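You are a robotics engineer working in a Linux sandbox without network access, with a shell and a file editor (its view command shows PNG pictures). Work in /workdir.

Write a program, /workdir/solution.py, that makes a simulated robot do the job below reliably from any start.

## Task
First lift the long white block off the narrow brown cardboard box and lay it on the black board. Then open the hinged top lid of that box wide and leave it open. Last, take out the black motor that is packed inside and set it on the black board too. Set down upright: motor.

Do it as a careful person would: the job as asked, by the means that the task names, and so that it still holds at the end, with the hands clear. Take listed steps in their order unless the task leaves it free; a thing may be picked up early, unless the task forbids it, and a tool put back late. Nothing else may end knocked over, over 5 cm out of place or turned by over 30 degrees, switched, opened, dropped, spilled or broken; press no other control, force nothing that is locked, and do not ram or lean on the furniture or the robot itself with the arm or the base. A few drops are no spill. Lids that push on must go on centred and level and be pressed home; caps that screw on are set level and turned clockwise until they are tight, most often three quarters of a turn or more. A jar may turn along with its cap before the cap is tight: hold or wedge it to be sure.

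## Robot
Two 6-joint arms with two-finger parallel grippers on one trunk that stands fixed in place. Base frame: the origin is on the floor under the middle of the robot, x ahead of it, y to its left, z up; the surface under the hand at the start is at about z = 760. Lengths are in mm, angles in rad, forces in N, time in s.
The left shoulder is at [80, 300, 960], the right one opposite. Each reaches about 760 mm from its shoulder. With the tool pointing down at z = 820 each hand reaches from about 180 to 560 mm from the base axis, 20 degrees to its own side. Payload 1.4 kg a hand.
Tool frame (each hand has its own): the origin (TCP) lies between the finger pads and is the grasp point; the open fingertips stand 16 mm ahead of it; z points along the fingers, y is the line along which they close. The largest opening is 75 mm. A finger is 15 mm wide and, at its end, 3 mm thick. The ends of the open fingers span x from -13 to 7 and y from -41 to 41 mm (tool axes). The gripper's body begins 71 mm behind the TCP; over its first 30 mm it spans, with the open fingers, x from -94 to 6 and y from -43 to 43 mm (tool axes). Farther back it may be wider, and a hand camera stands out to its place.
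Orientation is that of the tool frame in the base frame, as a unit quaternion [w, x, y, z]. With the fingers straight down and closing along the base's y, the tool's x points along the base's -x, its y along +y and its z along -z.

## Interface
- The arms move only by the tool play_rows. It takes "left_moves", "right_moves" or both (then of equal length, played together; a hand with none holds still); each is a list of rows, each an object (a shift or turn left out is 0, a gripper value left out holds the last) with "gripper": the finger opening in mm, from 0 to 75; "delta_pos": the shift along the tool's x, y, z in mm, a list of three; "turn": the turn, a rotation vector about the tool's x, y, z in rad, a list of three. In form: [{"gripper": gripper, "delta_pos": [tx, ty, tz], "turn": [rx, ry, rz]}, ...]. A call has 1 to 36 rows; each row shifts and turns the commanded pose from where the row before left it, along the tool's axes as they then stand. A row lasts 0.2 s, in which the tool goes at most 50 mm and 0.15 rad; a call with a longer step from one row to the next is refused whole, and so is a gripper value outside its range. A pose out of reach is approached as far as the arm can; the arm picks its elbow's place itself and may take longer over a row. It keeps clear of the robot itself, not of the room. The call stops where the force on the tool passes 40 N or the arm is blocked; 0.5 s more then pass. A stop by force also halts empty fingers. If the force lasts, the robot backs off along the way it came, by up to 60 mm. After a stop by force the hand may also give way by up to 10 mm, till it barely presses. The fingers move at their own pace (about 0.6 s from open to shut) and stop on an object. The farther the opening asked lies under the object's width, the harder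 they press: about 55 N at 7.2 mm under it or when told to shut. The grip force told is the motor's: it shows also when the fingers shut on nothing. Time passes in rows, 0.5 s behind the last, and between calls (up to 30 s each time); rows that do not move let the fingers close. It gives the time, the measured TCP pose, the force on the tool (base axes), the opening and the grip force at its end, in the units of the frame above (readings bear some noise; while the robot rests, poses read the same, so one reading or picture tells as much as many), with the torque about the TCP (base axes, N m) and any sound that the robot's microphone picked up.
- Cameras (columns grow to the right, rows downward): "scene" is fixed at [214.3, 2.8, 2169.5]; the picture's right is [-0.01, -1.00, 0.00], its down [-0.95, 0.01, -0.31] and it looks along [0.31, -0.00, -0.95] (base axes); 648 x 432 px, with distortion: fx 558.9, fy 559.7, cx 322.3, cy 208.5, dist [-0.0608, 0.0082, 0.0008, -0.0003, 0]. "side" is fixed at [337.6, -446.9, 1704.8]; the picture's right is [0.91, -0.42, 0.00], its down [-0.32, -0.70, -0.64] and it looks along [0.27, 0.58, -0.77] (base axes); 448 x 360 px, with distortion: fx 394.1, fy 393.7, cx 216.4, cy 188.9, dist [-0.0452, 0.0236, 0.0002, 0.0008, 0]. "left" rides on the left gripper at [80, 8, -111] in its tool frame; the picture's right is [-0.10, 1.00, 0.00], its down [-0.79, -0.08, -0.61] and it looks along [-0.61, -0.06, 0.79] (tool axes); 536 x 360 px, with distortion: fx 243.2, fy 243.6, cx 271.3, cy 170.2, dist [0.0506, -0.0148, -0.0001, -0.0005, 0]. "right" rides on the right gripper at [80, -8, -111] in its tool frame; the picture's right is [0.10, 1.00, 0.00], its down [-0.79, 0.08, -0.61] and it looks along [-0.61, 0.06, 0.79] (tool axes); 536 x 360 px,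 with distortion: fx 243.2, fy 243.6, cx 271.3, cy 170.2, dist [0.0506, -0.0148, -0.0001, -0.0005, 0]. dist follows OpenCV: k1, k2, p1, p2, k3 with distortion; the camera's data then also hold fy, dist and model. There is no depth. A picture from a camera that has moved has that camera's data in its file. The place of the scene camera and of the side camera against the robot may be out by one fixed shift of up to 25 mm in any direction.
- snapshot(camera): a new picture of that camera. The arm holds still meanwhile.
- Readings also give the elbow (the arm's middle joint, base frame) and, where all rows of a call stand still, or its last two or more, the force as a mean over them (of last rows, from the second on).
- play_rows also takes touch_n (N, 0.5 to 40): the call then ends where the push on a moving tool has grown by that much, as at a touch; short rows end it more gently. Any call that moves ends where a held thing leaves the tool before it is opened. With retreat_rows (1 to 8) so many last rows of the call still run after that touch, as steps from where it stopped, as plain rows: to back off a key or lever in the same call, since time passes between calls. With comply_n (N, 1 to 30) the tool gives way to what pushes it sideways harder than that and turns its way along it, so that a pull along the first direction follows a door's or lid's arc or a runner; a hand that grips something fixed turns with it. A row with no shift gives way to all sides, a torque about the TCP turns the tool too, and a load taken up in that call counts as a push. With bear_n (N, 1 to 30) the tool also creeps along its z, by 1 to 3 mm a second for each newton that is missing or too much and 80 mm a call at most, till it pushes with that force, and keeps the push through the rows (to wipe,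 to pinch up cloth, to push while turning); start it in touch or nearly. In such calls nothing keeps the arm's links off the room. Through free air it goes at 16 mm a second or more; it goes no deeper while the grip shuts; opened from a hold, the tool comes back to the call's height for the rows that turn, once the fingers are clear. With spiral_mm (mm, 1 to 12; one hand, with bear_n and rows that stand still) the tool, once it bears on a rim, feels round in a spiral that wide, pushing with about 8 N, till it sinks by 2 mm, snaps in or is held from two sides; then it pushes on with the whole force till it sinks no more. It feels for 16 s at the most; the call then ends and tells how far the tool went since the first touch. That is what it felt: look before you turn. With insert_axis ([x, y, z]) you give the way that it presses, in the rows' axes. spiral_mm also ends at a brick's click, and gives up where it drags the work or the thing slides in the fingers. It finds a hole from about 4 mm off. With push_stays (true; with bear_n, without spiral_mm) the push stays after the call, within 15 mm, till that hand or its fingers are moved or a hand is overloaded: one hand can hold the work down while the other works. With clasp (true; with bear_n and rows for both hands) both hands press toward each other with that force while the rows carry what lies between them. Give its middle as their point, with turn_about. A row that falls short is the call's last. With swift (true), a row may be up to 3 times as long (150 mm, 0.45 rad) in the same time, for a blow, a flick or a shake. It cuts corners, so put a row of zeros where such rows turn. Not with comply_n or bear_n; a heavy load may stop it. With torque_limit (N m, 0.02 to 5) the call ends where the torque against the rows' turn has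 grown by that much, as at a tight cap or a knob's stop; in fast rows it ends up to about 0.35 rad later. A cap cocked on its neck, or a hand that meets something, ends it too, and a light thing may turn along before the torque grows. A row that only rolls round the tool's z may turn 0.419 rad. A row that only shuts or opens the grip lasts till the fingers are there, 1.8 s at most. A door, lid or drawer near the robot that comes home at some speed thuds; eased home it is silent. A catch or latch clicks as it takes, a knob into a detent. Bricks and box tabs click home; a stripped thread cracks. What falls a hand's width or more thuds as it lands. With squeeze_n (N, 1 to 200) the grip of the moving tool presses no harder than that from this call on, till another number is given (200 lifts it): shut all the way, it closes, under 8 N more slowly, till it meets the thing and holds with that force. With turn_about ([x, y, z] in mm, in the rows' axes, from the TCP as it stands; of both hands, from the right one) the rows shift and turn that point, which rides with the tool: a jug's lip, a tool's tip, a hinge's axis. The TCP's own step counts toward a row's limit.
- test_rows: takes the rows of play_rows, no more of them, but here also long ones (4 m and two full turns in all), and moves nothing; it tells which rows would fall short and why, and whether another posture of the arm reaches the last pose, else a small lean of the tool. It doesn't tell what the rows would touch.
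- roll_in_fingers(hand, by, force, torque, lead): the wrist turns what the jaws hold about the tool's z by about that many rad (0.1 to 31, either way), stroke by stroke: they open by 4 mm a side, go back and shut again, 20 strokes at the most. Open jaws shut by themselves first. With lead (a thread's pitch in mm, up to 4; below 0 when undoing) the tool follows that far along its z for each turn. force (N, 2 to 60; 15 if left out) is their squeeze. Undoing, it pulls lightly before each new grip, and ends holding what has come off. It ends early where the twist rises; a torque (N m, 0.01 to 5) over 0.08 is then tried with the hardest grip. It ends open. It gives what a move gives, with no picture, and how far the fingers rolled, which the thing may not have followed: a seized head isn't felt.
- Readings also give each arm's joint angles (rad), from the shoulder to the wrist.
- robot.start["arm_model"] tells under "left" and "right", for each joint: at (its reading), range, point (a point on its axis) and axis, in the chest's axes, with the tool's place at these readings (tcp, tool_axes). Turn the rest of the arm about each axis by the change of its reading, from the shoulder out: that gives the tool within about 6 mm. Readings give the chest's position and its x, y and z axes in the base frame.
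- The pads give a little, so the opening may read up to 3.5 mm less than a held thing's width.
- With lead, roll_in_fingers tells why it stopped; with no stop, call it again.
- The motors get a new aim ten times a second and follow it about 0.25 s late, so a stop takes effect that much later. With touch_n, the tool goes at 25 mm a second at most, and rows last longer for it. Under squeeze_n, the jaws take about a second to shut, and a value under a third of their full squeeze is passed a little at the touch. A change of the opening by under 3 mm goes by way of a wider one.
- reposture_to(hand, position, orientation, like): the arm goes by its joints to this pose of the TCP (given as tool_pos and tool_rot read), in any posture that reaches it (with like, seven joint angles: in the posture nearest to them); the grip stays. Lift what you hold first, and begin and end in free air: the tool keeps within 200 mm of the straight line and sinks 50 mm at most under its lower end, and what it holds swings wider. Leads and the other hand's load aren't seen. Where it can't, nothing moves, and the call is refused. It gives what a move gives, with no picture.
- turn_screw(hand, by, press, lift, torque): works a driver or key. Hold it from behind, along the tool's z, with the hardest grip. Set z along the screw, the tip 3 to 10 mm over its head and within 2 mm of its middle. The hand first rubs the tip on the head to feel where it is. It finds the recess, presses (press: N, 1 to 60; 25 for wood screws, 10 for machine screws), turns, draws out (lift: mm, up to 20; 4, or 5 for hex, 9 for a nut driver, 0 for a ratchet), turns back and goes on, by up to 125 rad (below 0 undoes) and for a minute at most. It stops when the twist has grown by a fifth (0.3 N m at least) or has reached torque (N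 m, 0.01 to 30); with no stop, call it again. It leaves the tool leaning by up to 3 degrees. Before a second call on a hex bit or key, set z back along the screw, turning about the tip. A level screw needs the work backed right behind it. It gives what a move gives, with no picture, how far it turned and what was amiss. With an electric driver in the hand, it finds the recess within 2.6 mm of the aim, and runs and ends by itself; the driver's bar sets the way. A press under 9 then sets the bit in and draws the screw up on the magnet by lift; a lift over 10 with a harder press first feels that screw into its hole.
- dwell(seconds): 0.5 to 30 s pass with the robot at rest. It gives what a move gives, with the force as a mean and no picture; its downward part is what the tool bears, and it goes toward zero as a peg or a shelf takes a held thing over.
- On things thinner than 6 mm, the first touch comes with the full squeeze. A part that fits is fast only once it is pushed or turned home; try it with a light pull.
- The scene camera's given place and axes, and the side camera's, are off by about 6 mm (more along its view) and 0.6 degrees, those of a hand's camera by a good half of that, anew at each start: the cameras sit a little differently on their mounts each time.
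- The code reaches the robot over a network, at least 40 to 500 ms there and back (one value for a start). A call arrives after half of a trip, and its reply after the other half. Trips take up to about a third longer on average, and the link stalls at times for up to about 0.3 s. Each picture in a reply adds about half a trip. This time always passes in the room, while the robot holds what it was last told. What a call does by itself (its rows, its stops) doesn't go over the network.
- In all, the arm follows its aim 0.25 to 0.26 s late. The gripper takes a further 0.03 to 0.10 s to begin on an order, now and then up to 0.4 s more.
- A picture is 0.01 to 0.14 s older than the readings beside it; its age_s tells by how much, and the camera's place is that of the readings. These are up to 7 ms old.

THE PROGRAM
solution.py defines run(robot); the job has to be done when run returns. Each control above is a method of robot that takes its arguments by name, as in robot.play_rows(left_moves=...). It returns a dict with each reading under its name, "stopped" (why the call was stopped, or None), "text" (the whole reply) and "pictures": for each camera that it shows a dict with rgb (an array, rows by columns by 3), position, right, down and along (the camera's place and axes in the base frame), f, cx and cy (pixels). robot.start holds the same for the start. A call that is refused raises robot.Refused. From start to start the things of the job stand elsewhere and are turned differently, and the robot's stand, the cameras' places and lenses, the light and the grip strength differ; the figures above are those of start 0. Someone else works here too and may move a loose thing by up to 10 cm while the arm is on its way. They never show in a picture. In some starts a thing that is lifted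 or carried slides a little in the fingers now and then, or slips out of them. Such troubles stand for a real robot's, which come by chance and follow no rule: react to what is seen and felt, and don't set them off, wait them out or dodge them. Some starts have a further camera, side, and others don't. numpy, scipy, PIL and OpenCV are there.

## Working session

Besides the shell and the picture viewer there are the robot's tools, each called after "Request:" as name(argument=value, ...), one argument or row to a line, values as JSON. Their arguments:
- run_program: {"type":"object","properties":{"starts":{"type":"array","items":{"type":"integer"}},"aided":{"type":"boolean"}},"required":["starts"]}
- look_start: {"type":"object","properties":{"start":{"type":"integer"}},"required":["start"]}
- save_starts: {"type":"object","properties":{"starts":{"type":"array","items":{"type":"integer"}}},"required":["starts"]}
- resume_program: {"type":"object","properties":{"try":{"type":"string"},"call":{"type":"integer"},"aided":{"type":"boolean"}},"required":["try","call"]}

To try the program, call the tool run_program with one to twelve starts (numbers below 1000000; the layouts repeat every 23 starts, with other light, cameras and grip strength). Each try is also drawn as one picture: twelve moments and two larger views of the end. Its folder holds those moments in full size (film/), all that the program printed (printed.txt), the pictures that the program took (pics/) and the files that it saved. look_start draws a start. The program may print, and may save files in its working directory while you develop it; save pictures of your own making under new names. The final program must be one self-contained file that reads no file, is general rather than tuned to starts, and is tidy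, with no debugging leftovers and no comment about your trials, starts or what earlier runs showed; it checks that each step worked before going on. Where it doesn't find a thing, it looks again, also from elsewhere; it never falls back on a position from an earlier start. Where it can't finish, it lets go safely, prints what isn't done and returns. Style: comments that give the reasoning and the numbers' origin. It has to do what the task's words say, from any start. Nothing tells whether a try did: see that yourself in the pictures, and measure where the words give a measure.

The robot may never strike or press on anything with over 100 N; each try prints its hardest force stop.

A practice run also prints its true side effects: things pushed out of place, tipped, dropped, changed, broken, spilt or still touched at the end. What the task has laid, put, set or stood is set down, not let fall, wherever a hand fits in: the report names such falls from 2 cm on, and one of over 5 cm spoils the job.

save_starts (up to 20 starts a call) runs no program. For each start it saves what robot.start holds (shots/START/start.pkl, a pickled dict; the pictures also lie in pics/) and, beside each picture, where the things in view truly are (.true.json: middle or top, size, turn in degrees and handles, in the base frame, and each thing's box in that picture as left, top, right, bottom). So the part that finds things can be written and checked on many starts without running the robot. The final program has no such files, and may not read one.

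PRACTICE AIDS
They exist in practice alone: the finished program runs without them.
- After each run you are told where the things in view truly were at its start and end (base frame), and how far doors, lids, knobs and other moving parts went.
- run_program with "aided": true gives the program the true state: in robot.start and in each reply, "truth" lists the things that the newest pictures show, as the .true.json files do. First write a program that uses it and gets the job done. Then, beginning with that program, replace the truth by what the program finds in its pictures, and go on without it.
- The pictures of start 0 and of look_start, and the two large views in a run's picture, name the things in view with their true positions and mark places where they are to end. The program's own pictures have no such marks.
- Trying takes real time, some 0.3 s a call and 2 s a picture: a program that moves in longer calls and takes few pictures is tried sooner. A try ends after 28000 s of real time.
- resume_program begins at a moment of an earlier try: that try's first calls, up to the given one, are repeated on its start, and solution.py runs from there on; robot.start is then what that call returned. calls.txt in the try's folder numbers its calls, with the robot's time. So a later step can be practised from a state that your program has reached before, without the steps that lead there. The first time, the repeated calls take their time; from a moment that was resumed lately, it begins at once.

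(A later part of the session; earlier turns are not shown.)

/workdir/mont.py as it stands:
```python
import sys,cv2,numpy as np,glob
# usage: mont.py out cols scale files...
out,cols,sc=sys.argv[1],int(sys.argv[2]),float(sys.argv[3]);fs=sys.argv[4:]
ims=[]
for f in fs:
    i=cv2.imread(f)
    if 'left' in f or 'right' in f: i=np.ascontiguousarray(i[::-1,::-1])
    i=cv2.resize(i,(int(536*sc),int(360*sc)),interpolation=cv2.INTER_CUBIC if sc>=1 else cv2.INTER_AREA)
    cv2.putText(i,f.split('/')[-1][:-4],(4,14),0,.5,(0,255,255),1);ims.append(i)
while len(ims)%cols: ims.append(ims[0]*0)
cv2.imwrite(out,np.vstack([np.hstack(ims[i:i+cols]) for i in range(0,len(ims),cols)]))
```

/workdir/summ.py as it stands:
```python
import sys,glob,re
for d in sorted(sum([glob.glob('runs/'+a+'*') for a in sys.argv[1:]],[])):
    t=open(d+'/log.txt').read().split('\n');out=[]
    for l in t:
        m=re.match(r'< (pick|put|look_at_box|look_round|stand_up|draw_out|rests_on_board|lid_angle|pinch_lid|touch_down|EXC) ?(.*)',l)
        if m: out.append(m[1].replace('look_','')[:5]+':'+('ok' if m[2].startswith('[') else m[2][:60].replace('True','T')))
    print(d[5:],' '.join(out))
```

Request:
run_program(
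  starts=[72,73,74,75,76,77,78,79,80,81,82,83],
)

```text
start 72: the program ran to its end; ended at 179 s after 138 calls; force stops 0; side effects: none; picture: runs/034_start72/film.png
truly, at the start (base frame, mm): white block middle [579.0, 170.0, 883.0]; black board middle [492.0, -97.0, 768.0], turned -3.0 degrees; cardboard box lid middle [588.0, 160.0, 874.0], turned to -0.0 degrees (shut 0.0, open 150.0); yellow sticky flag middle [465.0, -195.0, 777.0], turned 174.0 degrees; yellow sticky flag middle [524.0, -318.0, 760.0], turned 138.0 degrees; flat usb plug middle [466.0, 456.0, 764.0], turned -5.0 degrees; yellow sticky flag middle [483.0, -131.0, 779.0], turned -93.0 degrees; small screwdriver middle [563.0, -394.0, 767.0], turned -53.0 degrees; usb lead middle [616.0, 304.0, 764.0]; eraser middle [450.0, -520.0, 766.0], turned -110.0 degrees; cardboard box middle [591.0, 160.0, 816.0], turned 90.0 degrees; data plug middle [562.0, 456.0, 764.0], turned 30.0 degrees; driver bit middle [629.0, -398.0, 763.0], turned -88.0 degrees; sticky note pad middle [610.0, -439.0, 769.0], turned -70.0 degrees; yellow pencil middle [664.0, -426.0, 764.0], turned -92.0 degrees; data lead middle [717.0, 243.0, 766.0]
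truly, at the end (base frame, mm): white block middle [421.0, -28.0, 785.0]; black board middle [492.0, -97.0, 768.0], turned -3.0 degrees; cardboard box lid middle [766.0, 160.0, 938.0], turned to 141.0 degrees (shut 0.0, open 150.0); long stepper motor middle [543.0, -3.0, 810.0], turned 90.0 degrees; eraser middle [450.0, -520.0, 766.0], turned -110.0 degrees; flat usb plug middle [466.0, 456.0, 764.0], turned -5.0 degrees; marker pen middle [460.0, -650.0, 769.0], turned -78.0 degrees; cardboard box middle [589.0, 160.0, 816.0], turned 90.0 degrees; usb lead middle [616.0, 304.0, 764.0]; data plug middle [562.0, 456.0, 764.0], turned 30.0 degrees; yellow sticky flag middle [524.0, -318.0, 760.0], turned 138.0 degrees; small screwdriver middle [563.0, -394.0, 767.0], turned -53.0 degrees; sticky note pad middle [610.0, -439.0, 769.0], turned -70.0 degrees; driver bit middle [629.0, -398.0, 763.0], turned -88.0 degrees; sponge middle [470.0, -820.0, 776.0]; yellow jar lid middle [711.0, -494.0, 844.0], turned -90.0 degrees
truly, parts that move: cardboard box lid turns from 0 (shut) to 150 (open) degrees: -0 at the start, -0 to 141 on the way, 141 at the end; jog button slides from 0 (shut) to 3 (open) mm: -0 at the start, -0 to -0 on the way, -0 at the end; control box power switch turns from -9 (shut) to 9 (open) degrees: 9 at the start, 9 to 9 on the way, 9 at the end; self test button slides from 0 (shut) to 2 (open) mm: -0 at the start, -0 to -0 on the way, -0 at the end; home button slides from 0 (shut) to 2 (open) mm: -0 at the start, -0 to -0 on the way, -0 at the end; clear button slides from 0 (shut) to 2 (open) mm: -0 at the start, -0 to -0 on the way, -0 at the end

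start 73: the program ran to its end; ended at 32 s after 26 calls; force stops 0; side effects: none; picture: runs/034_start73/film.png
truly, at the start (base frame, mm): white block middle [586.0, 191.0, 883.0]; black board middle [503.0, -85.0, 769.0], turned -17.0 degrees; cardboard box lid middle [588.0, 210.0, 874.0], turned to -0.0 degrees (shut 0.0, open 150.0); yellow sticky flag middle [453.0, -174.0, 777.0], turned 160.0 degrees; yellow sticky flag middle [524.0, -268.0, 760.0], turned 138.0 degrees; eraser middle [450.0, -470.0, 766.0], turned -110.0 degrees; small screwdriver middle [563.0, -344.0, 767.0], turned -53.0 degrees; yellow sticky flag middle [487.0, -115.0, 779.0], turned -107.0 degrees; cardboard box middle [591.0, 210.0, 816.0], turned 90.0 degrees; flat usb plug middle [466.0, 506.0, 764.0], turned -5.0 degrees; usb lead middle [616.0, 354.0, 764.0]; sticky note pad middle [610.0, -389.0, 769.0], turned -70.0 degrees; driver bit middle [629.0, -348.0, 763.0], turned -88.0 degrees; data plug middle [562.0, 506.0, 764.0], turned 30.0 degrees; yellow pencil middle [664.0, -376.0, 764.0], turned -92.0 degrees; marker pen middle [460.0, -600.0, 769.0], turned -78.0 degrees
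truly, at the end (base frame, mm): white block middle [586.0, 191.0, 883.0]; black board middle [503.0, -85.0, 769.0], turned -17.0 degrees; cardboard box lid middle [588.0, 210.0, 874.0], turned to -0.0 degrees (shut 0.0, open 150.0); eraser middle [450.0, -470.0, 766.0], turned -110.0 degrees; marker pen middle [460.0, -600.0, 769.0], turned -78.0 degrees; cardboard box middle [591.0, 210.0, 816.0], turned 90.0 degrees; usb lead middle [616.0, 354.0, 764.0]; data plug middle [562.0, 506.0, 764.0], turned 30.0 degrees; sponge middle [470.0, -770.0, 776.0]; sticky note pad middle [610.0, -389.0, 769.0], turned -70.0 degrees; small screwdriver middle [563.0, -344.0, 767.0], turned -53.0 degrees; yellow sticky flag middle [524.0, -268.0, 760.0], turned 138.0 degrees; aa battery middle [650.0, -598.0, 767.0], turned 0.0 degrees; yellow jar lid middle [711.0, -444.0, 844.0], turned -90.0 degrees; driver bit middle [629.0, -348.0, 763.0], turned -88.0 degrees; aa battery middle [646.0, -632.0, 767.0], turned 5.0 degrees
truly, parts that move: cardboard box lid turns from 0 (shut) to 150 (open) degrees: -0 at the start, -0 to -0 on the way, -0 at the end; jog button slides from 0 (shut) to 3 (open) mm: -0 at the start, -0 to -0 on the way, -0 at the end; red stop knob slides from 0 (shut) to 7 (open) mm: 0 at the start, 0 to 0 on the way, 0 at the end; self test button slides from 0 (shut) to 2 (open) mm: -0 at the start, -0 to -0 on the way, -0 at the end; home button slides from 0 (shut) to 2 (open) mm: -0 at the start, -0 to -0 on the way, -0 at the end
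Not done: the block on the board, the lid wide open, the motor upright on the board (the box was lost from sight).

start 74: the program ran to its end; ended at 159 s after 151 calls; force stops 0; side effects: none; picture: runs/034_start74/film.png
truly, at the start (base frame, mm): white block middle [582.0, 208.0, 883.0]; black board middle [584.0, -26.0, 768.0], turned -92.0 degrees; cardboard box lid middle [588.0, 210.0, 874.0], turned to -0.0 degrees (shut 0.0, open 150.0); yellow sticky flag middle [524.0, -268.0, 760.0], turned 138.0 degrees; eraser middle [450.0, -470.0, 766.0], turned -110.0 degrees; small screwdriver middle [563.0, -344.0, 767.0], turned -53.0 degrees; cardboard box middle [591.0, 210.0, 816.0], turned 90.0 degrees; flat usb plug middle [466.0, 506.0, 764.0], turned -5.0 degrees; usb lead middle [616.0, 354.0, 764.0]; sticky note pad middle [610.0, -389.0, 769.0], turned -70.0 degrees; driver bit middle [629.0, -348.0, 763.0], turned -88.0 degrees; data plug middle [562.0, 506.0, 764.0], turned 30.0 degrees; yellow pencil middle [664.0, -376.0, 764.0], turned -92.0 degrees; marker pen middle [460.0, -600.0, 769.0], turned -78.0 degrees; yellow sticky flag middle [485.0, -2.0, 777.0], turned 85.0 degrees; yellow sticky flag middle [549.0, -19.0, 779.0], turned 178.0 degrees
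truly, at the end (base frame, mm): white block middle [517.0, -81.0, 785.0]; black board middle [584.0, -27.0, 768.0], turned -92.0 degrees; cardboard box lid middle [770.0, 209.0, 935.0], turned to 143.4 degrees (shut 0.0, open 150.0); long stepper motor middle [581.0, 94.0, 810.0], turned 86.0 degrees; eraser middle [450.0, -470.0, 766.0], turned -110.0 degrees; marker pen middle [460.0, -600.0, 769.0], turned -78.0 degrees; cardboard box middle [590.0, 210.0, 816.0], turned 90.0 degrees; usb lead middle [616.0, 354.0, 764.0]; data plug middle [562.0, 506.0, 764.0], turned 30.0 degrees; yellow sticky flag middle [485.0, -2.0, 777.0], turned 85.0 degrees; sponge middle [470.0, -770.0, 776.0]; sticky note pad middle [610.0, -389.0, 769.0], turned -70.0 degrees; small screwdriver middle [563.0, -344.0, 767.0], turned -53.0 degrees; yellow sticky flag middle [524.0, -268.0, 760.0], turned 138.0 degrees; aa battery middle [650.0, -598.0, 767.0], turned 0.0 degrees; data lead middle [717.0, 293.0, 766.0]
truly, parts that move: cardboard box lid turns from 0 (shut) to 150 (open) degrees: -0 at the start, -0 to 143.4 on the way, 143.4 at the end; jog button slides from 0 (shut) to 3 (open) mm: -0 at the start, -0 to -0 on the way, -0 at the end; red stop knob slides from 0 (shut) to 7 (open) mm: 0 at the start, 0 to 0 on the way, 0 at the end; self test button slides from 0 (shut) to 2 (open) mm: -0 at the start, -0 to -0 on the way, -0 at the end; home button slides from 0 (shut) to 2 (open) mm: -0 at the start, -0 to -0 on the way, -0 at the end; clear button slides from 0 (shut) to 2 (open) mm: -0 at the start, -0 to -0 on the way, -0 at the end; control box power switch turns from -9 (shut) to 9 (open) degrees: 9 at the start, 9 to 9 on the way, 9 at the end

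start 75: the program ran to its end; ended at 186 s after 123 calls; force stops 0; side effects: none; picture: runs/034_start75/film.png
truly, at the start (base frame, mm): white block middle [603.0, 141.0, 883.0]; black board middle [506.0, -157.0, 769.0], turned 7.0 degrees; cardboard box lid middle [588.0, 160.0, 874.0], turned to -0.0 degrees (shut 0.0, open 150.0); yellow sticky flag middle [498.0, -258.0, 777.0], turned -175.0 degrees; yellow sticky flag middle [524.0, -318.0, 760.0], turned 138.0 degrees; yellow sticky flag middle [506.0, -192.0, 779.0], turned -82.0 degrees; flat usb plug middle [466.0, 456.0, 764.0], turned -5.0 degrees; small screwdriver middle [563.0, -394.0, 767.0], turned -53.0 degrees; usb lead middle [616.0, 304.0, 764.0]; cardboard box middle [591.0, 160.0, 816.0], turned 90.0 degrees; eraser middle [450.0, -520.0, 766.0], turned -110.0 degrees; data plug middle [562.0, 456.0, 764.0], turned 30.0 degrees; driver bit middle [629.0, -398.0, 763.0], turned -88.0 degrees; sticky note pad middle [610.0, -439.0, 769.0], turned -70.0 degrees; yellow pencil middle [664.0, -426.0, 764.0], turned -92.0 degrees; data lead middle [717.0, 243.0, 766.0]
truly, at the end (base frame, mm): white block middle [417.0, -141.0, 785.0]; black board middle [506.0, -157.0, 769.0], turned 7.0 degrees; cardboard box lid middle [766.0, 160.0, 936.0], turned to 142.1 degrees (shut 0.0, open 150.0); long stepper motor middle [478.0, -73.0, 811.0], turned 90.0 degrees; eraser middle [450.0, -520.0, 766.0], turned -110.0 degrees; flat usb plug middle [466.0, 456.0, 764.0], turned -5.0 degrees; marker pen middle [460.0, -650.0, 769.0], turned -78.0 degrees; cardboard box middle [589.0, 161.0, 816.0], turned 90.0 degrees; data plug middle [562.0, 456.0, 764.0], turned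 30.0 degrees; usb lead middle [616.0, 304.0, 764.0]; yellow sticky flag middle [524.0, -318.0, 760.0], turned 138.0 degrees; sticky note pad middle [610.0, -439.0, 769.0], turned -70.0 degrees; small screwdriver middle [563.0, -394.0, 767.0], turned -53.0 degrees; yellow sticky flag middle [498.0, -259.0, 777.0], turned -175.0 degrees; driver bit middle [629.0, -398.0, 763.0], turned -88.0 degrees; sponge middle [470.0, -820.0, 776.0]
truly, parts that move: cardboard box lid turns from 0 (shut) to 150 (open) degrees: -0 at the start, -0 to 142.1 on the way, 142.1 at the end; jog button slides from 0 (shut) to 3 (open) mm: -0 at the start, -0 to -0 on the way, -0 at the end; red stop knob slides from 0 (shut) to 7 (open) mm: 0 at the start, 0 to 0 on the way, 0 at the end; self test button slides from 0 (shut) to 2 (open) mm: -0 at the start, -0 to -0 on the way, -0 at the end; control box power switch turns from -9 (shut) to 9 (open) degrees: 9 at the start, 9 to 9 on the way, 9 at the end; home button slides from 0 (shut) to 2 (open) mm: -0 at the start, -0 to -0 on the way, -0 at the end; clear button slides from 0 (shut) to 2 (open) mm: -0 at the start, -0 to -0 on the way, -0 at the end

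start 76: the program ran to its end; ended at 183 s after 145 calls; force stops 0; side effects: none; picture: runs/034_start76/film.png
truly, at the start (base frame, mm): white block middle [606.0, 141.0, 883.0]; black board middle [545.0, -146.0, 769.0], turned 91.0 degrees; cardboard box lid middle [588.0, 160.0, 874.0], turned to -0.0 degrees (shut 0.0, open 150.0); yellow sticky flag middle [524.0, -318.0, 760.0], turned 138.0 degrees; flat usb plug middle [466.0, 456.0, 764.0], turned -5.0 degrees; small screwdriver middle [563.0, -394.0, 767.0], turned -53.0 degrees; usb lead middle [616.0, 304.0, 764.0]; data plug middle [562.0, 456.0, 764.0], turned 30.0 degrees; cardboard box middle [591.0, 160.0, 816.0], turned 90.0 degrees; eraser middle [450.0, -520.0, 766.0], turned -110.0 degrees; yellow sticky flag middle [580.0, -151.0, 779.0], turned 1.0 degrees; driver bit middle [629.0, -398.0, 763.0], turned -88.0 degrees; sticky note pad middle [610.0, -439.0, 769.0], turned -70.0 degrees; yellow sticky flag middle [645.0, -165.0, 777.0], turned -92.0 degrees; yellow pencil middle [664.0, -426.0, 764.0], turned -92.0 degrees; data lead middle [717.0, 243.0, 766.0]
truly, at the end (base frame, mm): white block middle [480.0, -100.0, 785.0]; black board middle [545.0, -146.0, 769.0], turned 91.0 degrees; cardboard box lid middle [763.0, 159.0, 937.0], turned to 141.7 degrees (shut 0.0, open 150.0); long stepper motor middle [553.0, -14.0, 811.0], turned 89.0 degrees; eraser middle [450.0, -520.0, 766.0], turned -110.0 degrees; flat usb plug middle [466.0, 456.0, 764.0], turned -5.0 degrees; marker pen middle [460.0, -650.0, 769.0], turned -78.0 degrees; cardboard box middle [586.0, 160.0, 816.0], turned 90.0 degrees; data plug middle [562.0, 456.0, 764.0], turned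 30.0 degrees; usb lead middle [616.0, 304.0, 764.0]; small screwdriver middle [563.0, -394.0, 767.0], turned -53.0 degrees; sticky note pad middle [610.0, -439.0, 769.0], turned -70.0 degrees; driver bit middle [629.0, -398.0, 763.0], turned -88.0 degrees; sponge middle [470.0, -820.0, 776.0]; data lead middle [717.0, 243.0, 766.0]; yellow jar lid middle [711.0, -494.0, 844.0], turned -90.0 degrees
truly, parts that move: cardboard box lid turns from 0 (shut) to 150 (open) degrees: -0 at the start, -0 to 141.7 on the way, 141.7 at the end; jog button slides from 0 (shut) to 3 (open) mm: -0 at the start, -0 to -0 on the way, -0 at the end; red stop knob slides from 0 (shut) to 7 (open) mm: 0 at the start, 0 to 0 on the way, 0 at the end; control box power switch turns from -9 (shut) to 9 (open) degrees: 9 at the start, 9 to 9 on the way, 9 at the end; self test button slides from 0 (shut) to 2 (open) mm: -0 at the start, -0 to -0 on the way, -0 at the end; home button slides from 0 (shut) to 2 (open) mm: -0 at the start, -0 to -0 on the way, -0 at the end; clear button slides from 0 (shut) to 2 (open) mm: -0 at the start, -0 to -0 on the way, -0 at the end

start 77: the program ran to its end; ended at 168 s after 136 calls; force stops 0; side effects: none; picture: runs/034_start77/film.png
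truly, at the start (base frame, mm): white block middle [634.0, 151.0, 883.0]; black board middle [532.0, -131.0, 769.0], turned 81.0 degrees; cardboard box lid middle [588.0, 160.0, 874.0], turned to -0.0 degrees (shut 0.0, open 150.0); yellow sticky flag middle [524.0, -318.0, 760.0], turned 138.0 degrees; flat usb plug middle [466.0, 456.0, 764.0], turned -5.0 degrees; small screwdriver middle [563.0, -394.0, 767.0], turned -53.0 degrees; usb lead middle [616.0, 304.0, 764.0]; cardboard box middle [591.0, 160.0, 816.0], turned 90.0 degrees; eraser middle [450.0, -520.0, 766.0], turned -110.0 degrees; data plug middle [562.0, 456.0, 764.0], turned 30.0 degrees; yellow sticky flag middle [564.0, -143.0, 779.0], turned -9.0 degrees; driver bit middle [629.0, -398.0, 763.0], turned -88.0 degrees; sticky note pad middle [610.0, -439.0, 769.0], turned -70.0 degrees; yellow sticky flag middle [627.0, -167.0, 777.0], turned -102.0 degrees; yellow pencil middle [664.0, -426.0, 764.0], turned -92.0 degrees; data lead middle [717.0, 243.0, 766.0]
truly, at the end (base frame, mm): white block middle [467.0, -178.0, 785.0]; black board middle [532.0, -131.0, 769.0], turned 81.0 degrees; cardboard box lid middle [768.0, 160.0, 937.0], turned to 141.5 degrees (shut 0.0, open 150.0); long stepper motor middle [539.0, -17.0, 811.0], turned 90.0 degrees; eraser middle [450.0, -520.0, 766.0], turned -110.0 degrees; flat usb plug middle [466.0, 456.0, 764.0], turned -5.0 degrees; marker pen middle [460.0, -650.0, 769.0], turned -78.0 degrees; cardboard box middle [591.0, 160.0, 816.0], turned 90.0 degrees; data plug middle [562.0, 456.0, 764.0], turned 30.0 degrees; usb lead middle [616.0, 304.0, 764.0]; yellow sticky flag middle [524.0, -318.0, 760.0], turned 138.0 degrees; small screwdriver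 middle [563.0, -394.0, 767.0], turned -53.0 degrees; sticky note pad middle [610.0, -439.0, 769.0], turned -70.0 degrees; driver bit middle [629.0, -398.0, 763.0], turned -88.0 degrees; sponge middle [470.0, -820.0, 776.0]; data lead middle [717.0, 243.0, 766.0]
truly, parts that move: cardboard box lid turns from 0 (shut) to 150 (open) degrees: -0 at the start, -0 to 141.5 on the way, 141.5 at the end; jog button slides from 0 (shut) to 3 (open) mm: -0 at the start, -0 to -0 on the way, -0 at the end; red stop knob slides from 0 (shut) to 7 (open) mm: 0 at the start, 0 to 0 on the way, 0 at the end; control box power switch turns from -9 (shut) to 9 (open) degrees: 9 at the start, 9 to 9 on the way, 9 at the end; self test button slides from 0 (shut) to 2 (open) mm: -0 at the start, -0 to -0 on the way, -0 at the end; home button slides from 0 (shut) to 2 (open) mm: -0 at the start, -0 to -0 on the way, -0 at the end; clear button slides from 0 (shut) to 2 (open) mm: -0 at the start, -0 to -0 on the way, -0 at the end

start 78: the program ran to its end; ended at 211 s after 139 calls; force stops 0; side effects: none; picture: runs/034_start78/film.png
truly, at the start (base frame, mm): white block middle [568.0, 152.0, 883.0]; black board middle [584.0, -76.0, 768.0], turned -92.0 degrees; cardboard box lid middle [588.0, 160.0, 874.0], turned to -0.0 degrees (shut 0.0, open 150.0); yellow sticky flag middle [524.0, -318.0, 760.0], turned 138.0 degrees; flat usb plug middle [466.0, 456.0, 764.0], turned -5.0 degrees; small screwdriver middle [563.0, -394.0, 767.0], turned -53.0 degrees; usb lead middle [616.0, 304.0, 764.0]; cardboard box middle [591.0, 160.0, 816.0], turned 90.0 degrees; data plug middle [562.0, 456.0, 764.0], turned 30.0 degrees; eraser middle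 [450.0, -520.0, 766.0], turned -110.0 degrees; driver bit middle [629.0, -398.0, 763.0], turned -88.0 degrees; sticky note pad middle [610.0, -439.0, 769.0], turned -70.0 degrees; yellow sticky flag middle [485.0, -52.0, 777.0], turned 85.0 degrees; yellow sticky flag middle [549.0, -69.0, 779.0], turned 178.0 degrees; data lead middle [717.0, 243.0, 766.0]; jog button middle [630.0, 570.0, 803.0], slid to -0.0 (shut 0.0, open 3.0)
truly, at the end (base frame, mm): white block middle [516.0, -20.0, 785.0]; black board middle [584.0, -77.0, 768.0], turned -92.0 degrees; cardboard box lid middle [762.0, 161.0, 933.0], turned to 144.4 degrees (shut 0.0, open 150.0); long stepper motor middle [575.0, 39.0, 810.0], turned 89.0 degrees; eraser middle [450.0, -520.0, 766.0], turned -110.0 degrees; flat usb plug middle [466.0, 456.0, 764.0], turned -5.0 degrees; marker pen middle [460.0, -650.0, 769.0], turned -78.0 degrees; cardboard box middle [582.0, 162.0, 816.0], turned 90.0 degrees; data plug middle [562.0, 456.0, 764.0], turned 30.0 degrees; usb lead middle [616.0, 304.0, 764.0]; yellow sticky flag middle [524.0, -318.0, 760.0], turned 138.0 degrees; small screwdriver middle [563.0, -394.0, 767.0], turned -53.0 degrees; sticky note pad middle [610.0, -439.0, 769.0], turned -70.0 degrees; driver bit middle [629.0, -398.0, 763.0], turned -88.0 degrees; yellow jar lid middle [711.0, -494.0, 844.0], turned -90.0 degrees; sponge middle [470.0, -820.0, 776.0]
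truly, parts that move: cardboard box lid turns from 0 (shut) to 150 (open) degrees: -0 at the start, -0 to 144.4 on the way, 144.4 at the end; jog button slides from 0 (shut) to 3 (open) mm: -0 at the start, -0 to -0 on the way, -0 at the end; red stop knob slides from 0 (shut) to 7 (open) mm: 0 at the start, 0 to 0 on the way, 0 at the end; control box power switch turns from -9 (shut) to 9 (open) degrees: 9 at the start, 9 to 9 on the way, 9 at the end; self test button slides from 0 (shut) to 2 (open) mm: -0 at the start, -0 to -0 on the way, -0 at the end; home button slides from 0 (shut) to 2 (open) mm: -0 at the start, -0 to -0 on the way, -0 at the end; clear button slides from 0 (shut) to 2 (open) mm: -0 at the start, -0 to -0 on the way, -0 at the end

start 79: the program ran to its end; ended at 253 s after 246 calls; force stops 0; side effects: none; picture: runs/034_start79/film.png
truly, at the start (base frame, mm): white block middle [635.0, 158.0, 883.0]; black board middle [529.0, -151.0, 769.0], turned 176.0 degrees; cardboard box lid middle [588.0, 160.0, 874.0], turned to -0.0 degrees (shut 0.0, open 150.0); yellow sticky flag middle [524.0, -318.0, 760.0], turned 138.0 degrees; flat usb plug middle [466.0, 456.0, 764.0], turned -5.0 degrees; small screwdriver middle [563.0, -394.0, 767.0], turned -53.0 degrees; usb lead middle [616.0, 304.0, 764.0]; cardboard box middle [591.0, 160.0, 816.0], turned 90.0 degrees; eraser middle [450.0, -520.0, 766.0], turned -110.0 degrees; data plug middle [562.0, 456.0, 764.0], turned 30.0 degrees; yellow sticky flag middle [539.0, -117.0, 779.0], turned 86.0 degrees; driver bit middle [629.0, -398.0, 763.0], turned -88.0 degrees; sticky note pad middle [610.0, -439.0, 769.0], turned -70.0 degrees; yellow pencil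 middle [664.0, -426.0, 764.0], turned -92.0 degrees; yellow sticky flag middle [557.0, -53.0, 777.0], turned -7.0 degrees; data lead middle [717.0, 243.0, 766.0]
truly, at the end (base frame, mm): white block middle [441.0, -145.0, 785.0]; black board middle [529.0, -151.0, 769.0], turned 176.0 degrees; cardboard box lid middle [589.0, 160.0, 893.0], turned to 11.0 degrees (shut 0.0, open 150.0); long stepper motor middle [591.0, 160.0, 796.0], turned 90.0 degrees; eraser middle [450.0, -520.0, 766.0], turned -110.0 degrees; flat usb plug middle [466.0, 456.0, 764.0], turned -5.0 degrees; marker pen middle [460.0, -650.0, 769.0], turned -78.0 degrees; cardboard box middle [591.0, 160.0, 816.0], turned 90.0 degrees; data plug middle [562.0, 456.0, 764.0], turned 30.0 degrees; usb lead middle [616.0, 304.0, 764.0]; yellow sticky flag middle [524.0, -318.0, 760.0], turned 138.0 degrees; sticky note pad middle [610.0, -439.0, 769.0], turned -70.0 degrees; small screwdriver middle [563.0, -394.0, 767.0], turned -53.0 degrees; driver bit middle [629.0, -398.0, 763.0], turned -88.0 degrees; sponge middle [470.0, -820.0, 776.0]; yellow jar lid middle [711.0, -494.0, 844.0], turned -90.0 degrees
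truly, parts that move: cardboard box lid turns from 0 (shut) to 150 (open) degrees: -0 at the start, -0 to 11 on the way, 11 at the end; jog button slides from 0 (shut) to 3 (open) mm: -0 at the start, -0 to -0 on the way, -0 at the end; red stop knob slides from 0 (shut) to 7 (open) mm: 0 at the start, 0 to 0 on the way, 0 at the end; control box power switch turns from -9 (shut) to 9 (open) degrees: 9 at the start, 9 to 9 on the way, 9 at the end; self test button slides from 0 (shut) to 2 (open) mm: -0 at the start, -0 to -0 on the way, -0 at the end; home button slides from 0 (shut) to 2 (open) mm: -0 at the start, -0 to -0 on the way, -0 at the end; clear button slides from 0 (shut) to 2 (open) mm: -0 at the start, -0 to -0 on the way, -0 at the end
Not done: the lid wide open, the motor upright on the board (the lid could not be opened wide).

start 80: the program ran to its end; ended at 147 s after 136 calls; force stops 0; side effects: none; picture: runs/034_start80/film.png
truly, at the start (base frame, mm): white block middle [558.0, 172.0, 883.0]; black board middle [584.0, -76.0, 768.0], turned -92.0 degrees; cardboard box lid middle [588.0, 160.0, 874.0], turned to -0.0 degrees (shut 0.0, open 150.0); yellow sticky flag middle [524.0, -318.0, 760.0], turned 138.0 degrees; flat usb plug middle [466.0, 456.0, 764.0], turned -5.0 degrees; small screwdriver middle [563.0, -394.0, 767.0], turned -53.0 degrees; usb lead middle [616.0, 304.0, 764.0]; cardboard box middle [591.0, 160.0, 816.0], turned 90.0 degrees; data plug middle [562.0, 456.0, 764.0], turned 30.0 degrees; eraser middle [450.0, -520.0, 766.0], turned -110.0 degrees; driver bit middle [629.0, -398.0, 763.0], turned -88.0 degrees; sticky note pad middle [610.0, -439.0, 769.0], turned -70.0 degrees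; yellow sticky flag middle [485.0, -52.0, 777.0], turned 85.0 degrees; yellow sticky flag middle [549.0, -69.0, 779.0], turned 178.0 degrees; yellow pencil middle [664.0, -426.0, 764.0], turned -92.0 degrees; data lead middle [717.0, 243.0, 766.0]
truly, at the end (base frame, mm): white block middle [524.0, -15.0, 785.0]; black board middle [584.0, -77.0, 768.0], turned -92.0 degrees; cardboard box lid middle [776.0, 160.0, 925.0], turned to 150.0 degrees (shut 0.0, open 150.0); long stepper motor middle [595.0, 55.0, 810.0], turned 87.0 degrees; eraser middle [450.0, -520.0, 766.0], turned -110.0 degrees; flat usb plug middle [466.0, 456.0, 764.0], turned -5.0 degrees; marker pen middle [460.0, -650.0, 769.0], turned -78.0 degrees; cardboard box middle [591.0, 160.0, 816.0], turned 90.0 degrees; data plug middle [562.0, 456.0, 764.0], turned 30.0 degrees; usb lead middle [616.0, 304.0, 764.0]; yellow sticky flag middle [524.0, -318.0, 760.0], turned 138.0 degrees; sticky note pad middle [610.0, -439.0, 769.0], turned -70.0 degrees; small screwdriver middle [563.0, -394.0, 767.0], turned -53.0 degrees; driver bit middle [629.0, -398.0, 763.0], turned -88.0 degrees; sponge middle [470.0, -820.0, 776.0]; yellow jar lid middle [711.0, -494.0, 844.0], turned -90.0 degrees
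truly, parts that move: cardboard box lid turns from 0 (shut) to 150 (open) degrees: -0 at the start, -0 to 150 on the way, 150 at the end; jog button slides from 0 (shut) to 3 (open) mm: -0 at the start, -0 to -0 on the way, -0 at the end; red stop knob slides from 0 (shut) to 7 (open) mm: 0 at the start, 0 to 0 on the way, 0 at the end; self test button slides from 0 (shut) to 2 (open) mm: -0 at the start, -0 to -0 on the way, -0 at the end; control box power switch turns from -9 (shut) to 9 (open) degrees: 9 at the start, 9 to 9 on the way, 9 at the end; home button slides from 0 (shut) to 2 (open) mm: -0 at the start, -0 to -0 on the way, -0 at the end; clear button slides from 0 (shut) to 2 (open) mm: -0 at the start, -0 to -0 on the way, -0 at the end

start 81: the program ran to its end; ended at 158 s after 140 calls; force stops 0; side effects: none; picture: runs/034_start81/film.png
truly, at the start (base frame, mm): white block middle [613.0, 160.0, 883.0]; black board middle [487.0, -99.0, 768.0], turned 87.0 degrees; cardboard box lid middle [588.0, 160.0, 874.0], turned to -0.0 degrees (shut 0.0, open 150.0); yellow sticky flag middle [524.0, -318.0, 760.0], turned 138.0 degrees; flat usb plug middle [466.0, 456.0, 764.0], turned -5.0 degrees; small screwdriver middle [563.0, -394.0, 767.0], turned -53.0 degrees; eraser middle [450.0, -520.0, 766.0], turned -110.0 degrees; cardboard box middle [591.0, 160.0, 816.0], turned 90.0 degrees; usb lead middle [616.0, 304.0, 764.0]; yellow sticky flag middle [521.0, -108.0, 779.0], turned -3.0 degrees; data plug middle [562.0, 456.0, 764.0], turned 30.0 degrees; driver bit middle [629.0, -398.0, 763.0], turned -88.0 degrees; sticky note pad middle [610.0, -439.0, 769.0], turned -70.0 degrees; yellow sticky flag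 middle [585.0, -126.0, 777.0], turned -96.0 degrees; yellow pencil middle [664.0, -426.0, 764.0], turned -92.0 degrees; data lead middle [717.0, 243.0, 766.0]
truly, at the end (base frame, mm): white block middle [437.0, -3.0, 785.0]; black board middle [487.0, -99.0, 768.0], turned 86.0 degrees; cardboard box lid middle [765.0, 159.0, 939.0], turned to 140.3 degrees (shut 0.0, open 150.0); long stepper motor middle [580.0, 28.0, 810.0], turned 89.0 degrees; eraser middle [450.0, -520.0, 766.0], turned -110.0 degrees; flat usb plug middle [466.0, 456.0, 764.0], turned -5.0 degrees; marker pen middle [460.0, -650.0, 769.0], turned -78.0 degrees; cardboard box middle [589.0, 159.0, 816.0], turned 90.0 degrees; usb lead middle [616.0, 304.0, 764.0]; data plug middle [562.0, 456.0, 764.0], turned 30.0 degrees; yellow sticky flag middle [524.0, -318.0, 760.0], turned 138.0 degrees; sticky note pad middle [610.0, -439.0, 769.0], turned -70.0 degrees; small screwdriver middle [563.0, -394.0, 767.0], turned -53.0 degrees; driver bit middle [629.0, -398.0, 763.0], turned -88.0 degrees; sponge middle [470.0, -820.0, 776.0]; data lead middle [717.0, 243.0, 766.0]
truly, parts that move: cardboard box lid turns from 0 (shut) to 150 (open) degrees: -0 at the start, -0 to 140.3 on the way, 140.3 at the end; jog button slides from 0 (shut) to 3 (open) mm: -0 at the start, -0 to -0 on the way, -0 at the end; red stop knob slides from 0 (shut) to 7 (open) mm: 0 at the start, 0 to 0 on the way, 0 at the end; control box power switch turns from -9 (shut) to 9 (open) degrees: 9 at the start, 9 to 9 on the way, 9 at the end; self test button slides from 0 (shut) to 2 (open) mm: -0 at the start, -0 to -0 on the way, -0 at the end; home button slides from 0 (shut) to 2 (open) mm: -0 at the start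, -0 to -0 on the way, -0 at the end; clear button slides from 0 (shut) to 2 (open) mm: -0 at the start, -0 to -0 on the way, -0 at the end

start 82: the program ran to its end; ended at 164 s after 143 calls; force stops 0; side effects: none; picture: runs/034_start82/film.png
truly, at the start (base frame, mm): white block middle [583.0, 214.0, 883.0]; black board middle [542.0, -65.0, 769.0], turned -102.0 degrees; cardboard box lid middle [588.0, 210.0, 874.0], turned to -0.0 degrees (shut 0.0, open 150.0); yellow sticky flag middle [524.0, -268.0, 760.0], turned 138.0 degrees; eraser middle [450.0, -470.0, 766.0], turned -110.0 degrees; small screwdriver middle [563.0, -344.0, 767.0], turned -53.0 degrees; cardboard box middle [591.0, 210.0, 816.0], turned 90.0 degrees; flat usb plug middle [466.0, 506.0, 764.0], turned -5.0 degrees; usb lead middle [616.0, 354.0, 764.0]; sticky note pad middle [610.0, -389.0, 769.0], turned -70.0 degrees; driver bit middle [629.0, -348.0, 763.0], turned -88.0 degrees; data plug middle [562.0, 506.0, 764.0], turned 30.0 degrees; yellow sticky flag middle [511.0, -52.0, 779.0], turned 168.0 degrees; yellow pencil middle [664.0, -376.0, 764.0], turned -92.0 degrees; yellow sticky flag middle [449.0, -23.0, 777.0], turned 75.0 degrees; marker pen middle [460.0, -600.0, 769.0], turned -78.0 degrees
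truly, at the end (base frame, mm): white block middle [471.0, -119.0, 785.0]; black board middle [542.0, -65.0, 769.0], turned -102.0 degrees; cardboard box lid middle [769.0, 210.0, 936.0], turned to 142.4 degrees (shut 0.0, open 150.0); long stepper motor middle [563.0, 52.0, 811.0], turned 90.0 degrees; eraser middle [450.0, -470.0, 766.0], turned -110.0 degrees; marker pen middle [460.0, -600.0, 769.0], turned -78.0 degrees; cardboard box middle [590.0, 210.0, 816.0], turned 90.0 degrees; flat usb plug middle [466.0, 506.0, 764.0], turned -5.0 degrees; usb lead middle [616.0, 354.0, 764.0]; data plug middle [562.0, 506.0, 764.0], turned 30.0 degrees; sponge middle [470.0, -770.0, 776.0]; sticky note pad middle [610.0, -389.0, 769.0], turned -70.0 degrees; yellow sticky flag middle [449.0, -23.0, 777.0], turned 75.0 degrees; small screwdriver middle [563.0, -344.0, 767.0], turned -53.0 degrees; yellow sticky flag middle [524.0, -268.0, 760.0], turned 138.0 degrees; aa battery middle [650.0, -598.0, 767.0], turned 0.0 degrees
truly, parts that move: cardboard box lid turns from 0 (shut) to 150 (open) degrees: -0 at the start, -0 to 142.4 on the way, 142.4 at the end; jog button slides from 0 (shut) to 3 (open) mm: -0 at the start, -0 to -0 on the way, -0 at the end; control box power switch turns from -9 (shut) to 9 (open) degrees: 9 at the start, 9 to 9 on the way, 9 at the end; self test button slides from 0 (shut) to 2 (open) mm: -0 at the start, -0 to -0 on the way, -0 at the end; home button slides from 0 (shut) to 2 (open) mm: -0 at the start, -0 to -0 on the way, -0 at the end; clear button slides from 0 (shut) to 2 (open) mm: -0 at the start, -0 to -0 on the way, -0 at the end

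start 83: the program ran to its end; ended at 168 s after 148 calls; force stops 0; side effects: none; picture: runs/034_start83/film.png
truly, at the start (base frame, mm): white block middle [590.0, 160.0, 883.0]; black board middle [453.0, -123.0, 768.0], turned 177.0 degrees; cardboard box lid middle [588.0, 160.0, 874.0], turned to -0.0 degrees (shut 0.0, open 150.0); yellow sticky flag middle [524.0, -318.0, 760.0], turned 138.0 degrees; flat usb plug middle [466.0, 456.0, 764.0], turned -5.0 degrees; small screwdriver middle [563.0, -394.0, 767.0], turned -53.0 degrees; usb lead middle [616.0, 304.0, 764.0]; cardboard box middle [591.0, 160.0, 816.0], turned 90.0 degrees; eraser middle [450.0, -520.0, 766.0], turned -110.0 degrees; yellow sticky flag middle [462.0, -89.0, 779.0], turned 88.0 degrees; data plug middle [562.0, 456.0, 764.0], turned 30.0 degrees; driver bit middle [629.0, -398.0, 763.0], turned -88.0 degrees; sticky note pad middle [610.0, -439.0, 769.0], turned -70.0 degrees; yellow sticky flag middle [479.0, -24.0, 777.0], turned -5.0 degrees; yellow pencil middle [664.0, -426.0, 764.0], turned -92.0 degrees; data lead middle [717.0, 243.0, 766.0]
truly, at the end (base frame, mm): white block middle [366.0, -120.0, 785.0]; black board middle [453.0, -123.0, 768.0], turned 177.0 degrees; cardboard box lid middle [765.0, 160.0, 938.0], turned to 140.9 degrees (shut 0.0, open 150.0); long stepper motor middle [391.0, -37.0, 810.0], turned 90.0 degrees; eraser middle [450.0, -520.0, 766.0], turned -110.0 degrees; marker pen middle [460.0, -650.0, 769.0], turned -78.0 degrees; cardboard box middle [588.0, 159.0, 816.0], turned 90.0 degrees; usb lead middle [616.0, 304.0, 764.0]; data plug middle [562.0, 456.0, 764.0], turned 30.0 degrees; yellow sticky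 flag middle [524.0, -318.0, 760.0], turned 138.0 degrees; small screwdriver middle [563.0, -394.0, 767.0], turned -53.0 degrees; sticky note pad middle [610.0, -439.0, 769.0], turned -70.0 degrees; yellow sticky flag middle [479.0, -24.0, 777.0], turned -5.0 degrees; driver bit middle [629.0, -398.0, 763.0], turned -88.0 degrees; sponge middle [470.0, -820.0, 776.0]; data lead middle [717.0, 243.0, 766.0]
truly, parts that move: cardboard box lid turns from 0 (shut) to 150 (open) degrees: -0 at the start, -0 to 140.9 on the way, 140.9 at the end; jog button slides from 0 (shut) to 3 (open) mm: -0 at the start, -0 to -0 on the way, -0 at the end; red stop knob slides from 0 (shut) to 7 (open) mm: 0 at the start, 0 to 0 on the way, 0 at the end; self test button slides from 0 (shut) to 2 (open) mm: -0 at the start, -0 to -0 on the way, -0 at the end; home button slides from 0 (shut) to 2 (open) mm: -0 at the start, -0 to -0 on the way, -0 at the end; control box power switch turns from -9 (shut) to 9 (open) degrees: 9 at the start, 9 to 9 on the way, 9 at the end; clear button slides from 0 (shut) to 2 (open) mm: -0 at the start, -0 to -0 on the way, -0 at the end
```

```bash
cd /workdir; python3 summ.py 034; cut -c1-150 runs/034_start73/log.txt | head -60; python3 mont.py v/a.png 3 0.95 runs/034_start73/ov00{2,3,4,5,6,8}_left.jpg
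```

```text
034_start72 at_bo:ok pick:T touch:T put:T round:ok rests:T lid_a:0 pinch:T lid_a:27 lid_a:140 at_bo:ok pick:T touch:T put:T round:ok rests:T round:ok rests:T lid_a:140
034_start73 EXC:look_at_box Unfinished('the box was lost from sight') EXC:transfer Unfinished('the box was lost from sight')
034_start74 at_bo:ok pick:T touch:T put:T round:ok rests:T lid_a:0 pinch:T lid_a:28 lid_a:140 at_bo:ok pick:T touch:T put:T round:ok rests:T round:ok rests:T lid_a:140
034_start75 at_bo:ok pick:T touch:T put:T round:ok rests:T lid_a:0 pinch:T lid_a:28 lid_a:145 at_bo:ok pick:T touch:T put:T round:ok rests:T round:ok rests:T lid_a:145
034_start76 at_bo:ok pick:T touch:T put:T round:ok rests:T lid_a:0 pinch:T lid_a:28 lid_a:140 at_bo:ok pick:T touch:T put:T round:ok rests:T round:ok rests:T lid_a:140
034_start77 at_bo:ok pick:T touch:T put:T round:ok rests:T lid_a:0 pinch:T lid_a:28 lid_a:140 at_bo:ok pick:T touch:T put:T round:ok rests:T round:ok rests:T lid_a:140
034_start78 at_bo:ok pick:T touch:T put:T round:ok rests:T lid_a:0 pinch:T lid_a:28 lid_a:140 at_bo:ok pick:T touch:T put:T round:ok rests:T round:ok rests:T lid_a:145
034_start79 at_bo:ok pick:T put:False at_bo:ok pick:T touch:T put:T round:ok rests:T lid_a:0 pinch:T lid_a:17 pinch:False lid_a:17 pinch:False lid_a:17 pinch:False lid_a:17 pinch:False lid_a:17 pinch:False lid_a:17 pinch:False lid_a:17 pinch:False EXC:open_lid Unfinished('the lid could not be opened wide')
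034_start80 at_bo:ok pick:T touch:T put:T round:ok rests:T lid_a:0 pinch:T lid_a:28 lid_a:150 at_bo:ok pick:T touch:T put:T round:ok rests:T round:ok rests:T lid_a:150
034_start81 at_bo:ok pick:T touch:T put:T round:ok rests:T lid_a:0 pinch:T lid_a:27 lid_a:135 at_bo:ok pick:T touch:T put:T round:ok rests:T round:ok rests:T lid_a:140
034_start82 at_bo:ok pick:T touch:T put:T round:ok rests:T lid_a:0 pinch:T lid_a:28 lid_a:140 at_bo:ok pick:T touch:T put:T round:ok rests:T round:ok rests:T lid_a:140
034_start83 at_bo:ok pick:T touch:T put:T round:ok rests:T lid_a:0 pinch:T lid_a:28 lid_a:140 at_bo:ok pick:T touch:T put:T round:ok rests:T round:ok rests:T lid_a:140
> survey
     fit ['SHUT_BOX'] W [591.3 204.4 760.    1.3] [-0.  0.] 0.87 108
     fit ['BOARD_TOP'] W [506.3 -88.  760.  -16.9] [-0.  0.] 0.99 88
> calibrate
   t6 mv 3 tip [390.3 300.6 926.7] aim [393.2 299.7 933. ] lean 1 bend 69 F [-2 -1 -4] op 74.7  
   t10 mv 15 tip [ 434.3  514.9 1089.9] aim [ 432.5  514.9 1079.1] lean 89 bend 124 F [ 0 -1  1] op 0.0  
   t11 grip 1 tip [ 434.3  514.9 1089.8] aim None lean 89 bend 124 F [1 0 2] op 0.0  
   t12 grip 1 tip [ 434.4  515.1 1088.7] aim None lean 89 bend 124 F [ 0 -1  1] op 75.0  
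     fit ['FINGERS'] W [-3.4 -2.5  0.4  0.2] [-0.5 -0. ] 1.00 58
< calibrate None
> align_with_box
   t17 mv 13 tip [477.6 203.3 996.4] aim [476.3 201.8 995. ] lean 17 bend 39 F [-11   2  -6] op 75.0  
  view 3 
     fit ['SHUT_BOX'] W [593.  194.  767.3   4.5] [ 3.3 -2.8] 0.78 108
< align_with_box True
> choose_spot motor
< choose_spot [525.8 -22.5 784.3   1.3]
< survey None
> transfer block
> look_at_box block
   t19 mv 1 tip [ 476.4  182.2 1003.5] aim [ 477.3  185.1 1002.3] lean 16 bend 36 F [-10   4  -5] op 75.0  
  view 4 
     fit ['SHUT_BOX']  [593.1 202.9 764.5   1. ] [-6.7 -0.3] 0.99 108
   t21 mv 1 tip [ 476.6  183.7 1001.7] aim [ 477.3  185.1 1002.3] lean 16 bend 37 F [3 0 2] op 75.0  
  view 5 
     fit ['SHUT_BOX']  [593.4 204.2 765.    1.2] [-6.6 -0.3] 0.98 108
   t22 mv 2 tip [ 414.1  182.6 1028.1] aim [ 417.3  183.7 1032.3] lean 15 bend 51 F [ 4 -1  4] op 75.0  
  view 6 
     fit ['SHUT_BOX']  [592.3 201.5 765.5   1.3] [-6.6  0. ] 0.99 108
   t24 mv 2 tip [ 481.3  186.2 1006.2] aim [ 477.3  185.1 1002.3] lean 17 bend 37 F [-10   3  -5] op 75.0  
  view 7 
     fit ['SHUT_BOX']  [593.3 204.4 764.7   1.2] [-6.4 -0.2] 0.98 100
   t26 mv 4 tip [ 359.   182.1 1061.5] aim [ 357.4  182.4 1062.3] lean 15 bend 55 F [ 5 -2  4] op 75.0  
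  view 8 
     fit ['SHUT_BOX']  [591.5 197.8 765.7   1.5] [-6.3  0.3] 0.98 108
   t28 mv 4 tip [ 475.7  188.2 1006.5] aim [ 477.3  185.1 1002.3] lean 17 bend 40 F [-9  2 -5] op 75.0  
  view 9 
     fit ['SHUT_BOX']  [593.6 204.5 764.5   1.1] [-6.6 -0.2] 0.98 107
   t29 mv 1 tip [ 476.6  186.  1002.4] aim [ 477.3  185.1 1002.3] lean 16 bend 37 F [-8  3 -4] op 75.0  
  view 10 
     fit ['SHUT_BOX']  [593.3 205.4 764.8   1.4] [-7.  -0.2] 0.98 108
< EXC look_at_box Unfinished('the box was lost from sight')
< EXC transfer Unfinished('the box was lost from sight')
> withdraw
   t30 grip 1 tip [ 476.6  186.1 1002.5] aim None lean 16 bend 37 F [-6  2 -4] op 75.0  
   t32 mv 5 tip [361.7 299.7 947. ] aim [360.1 299.9 949.1] lean 9 bend 87 F [ 0 -1  0] op 75.0  
< withdraw None
```

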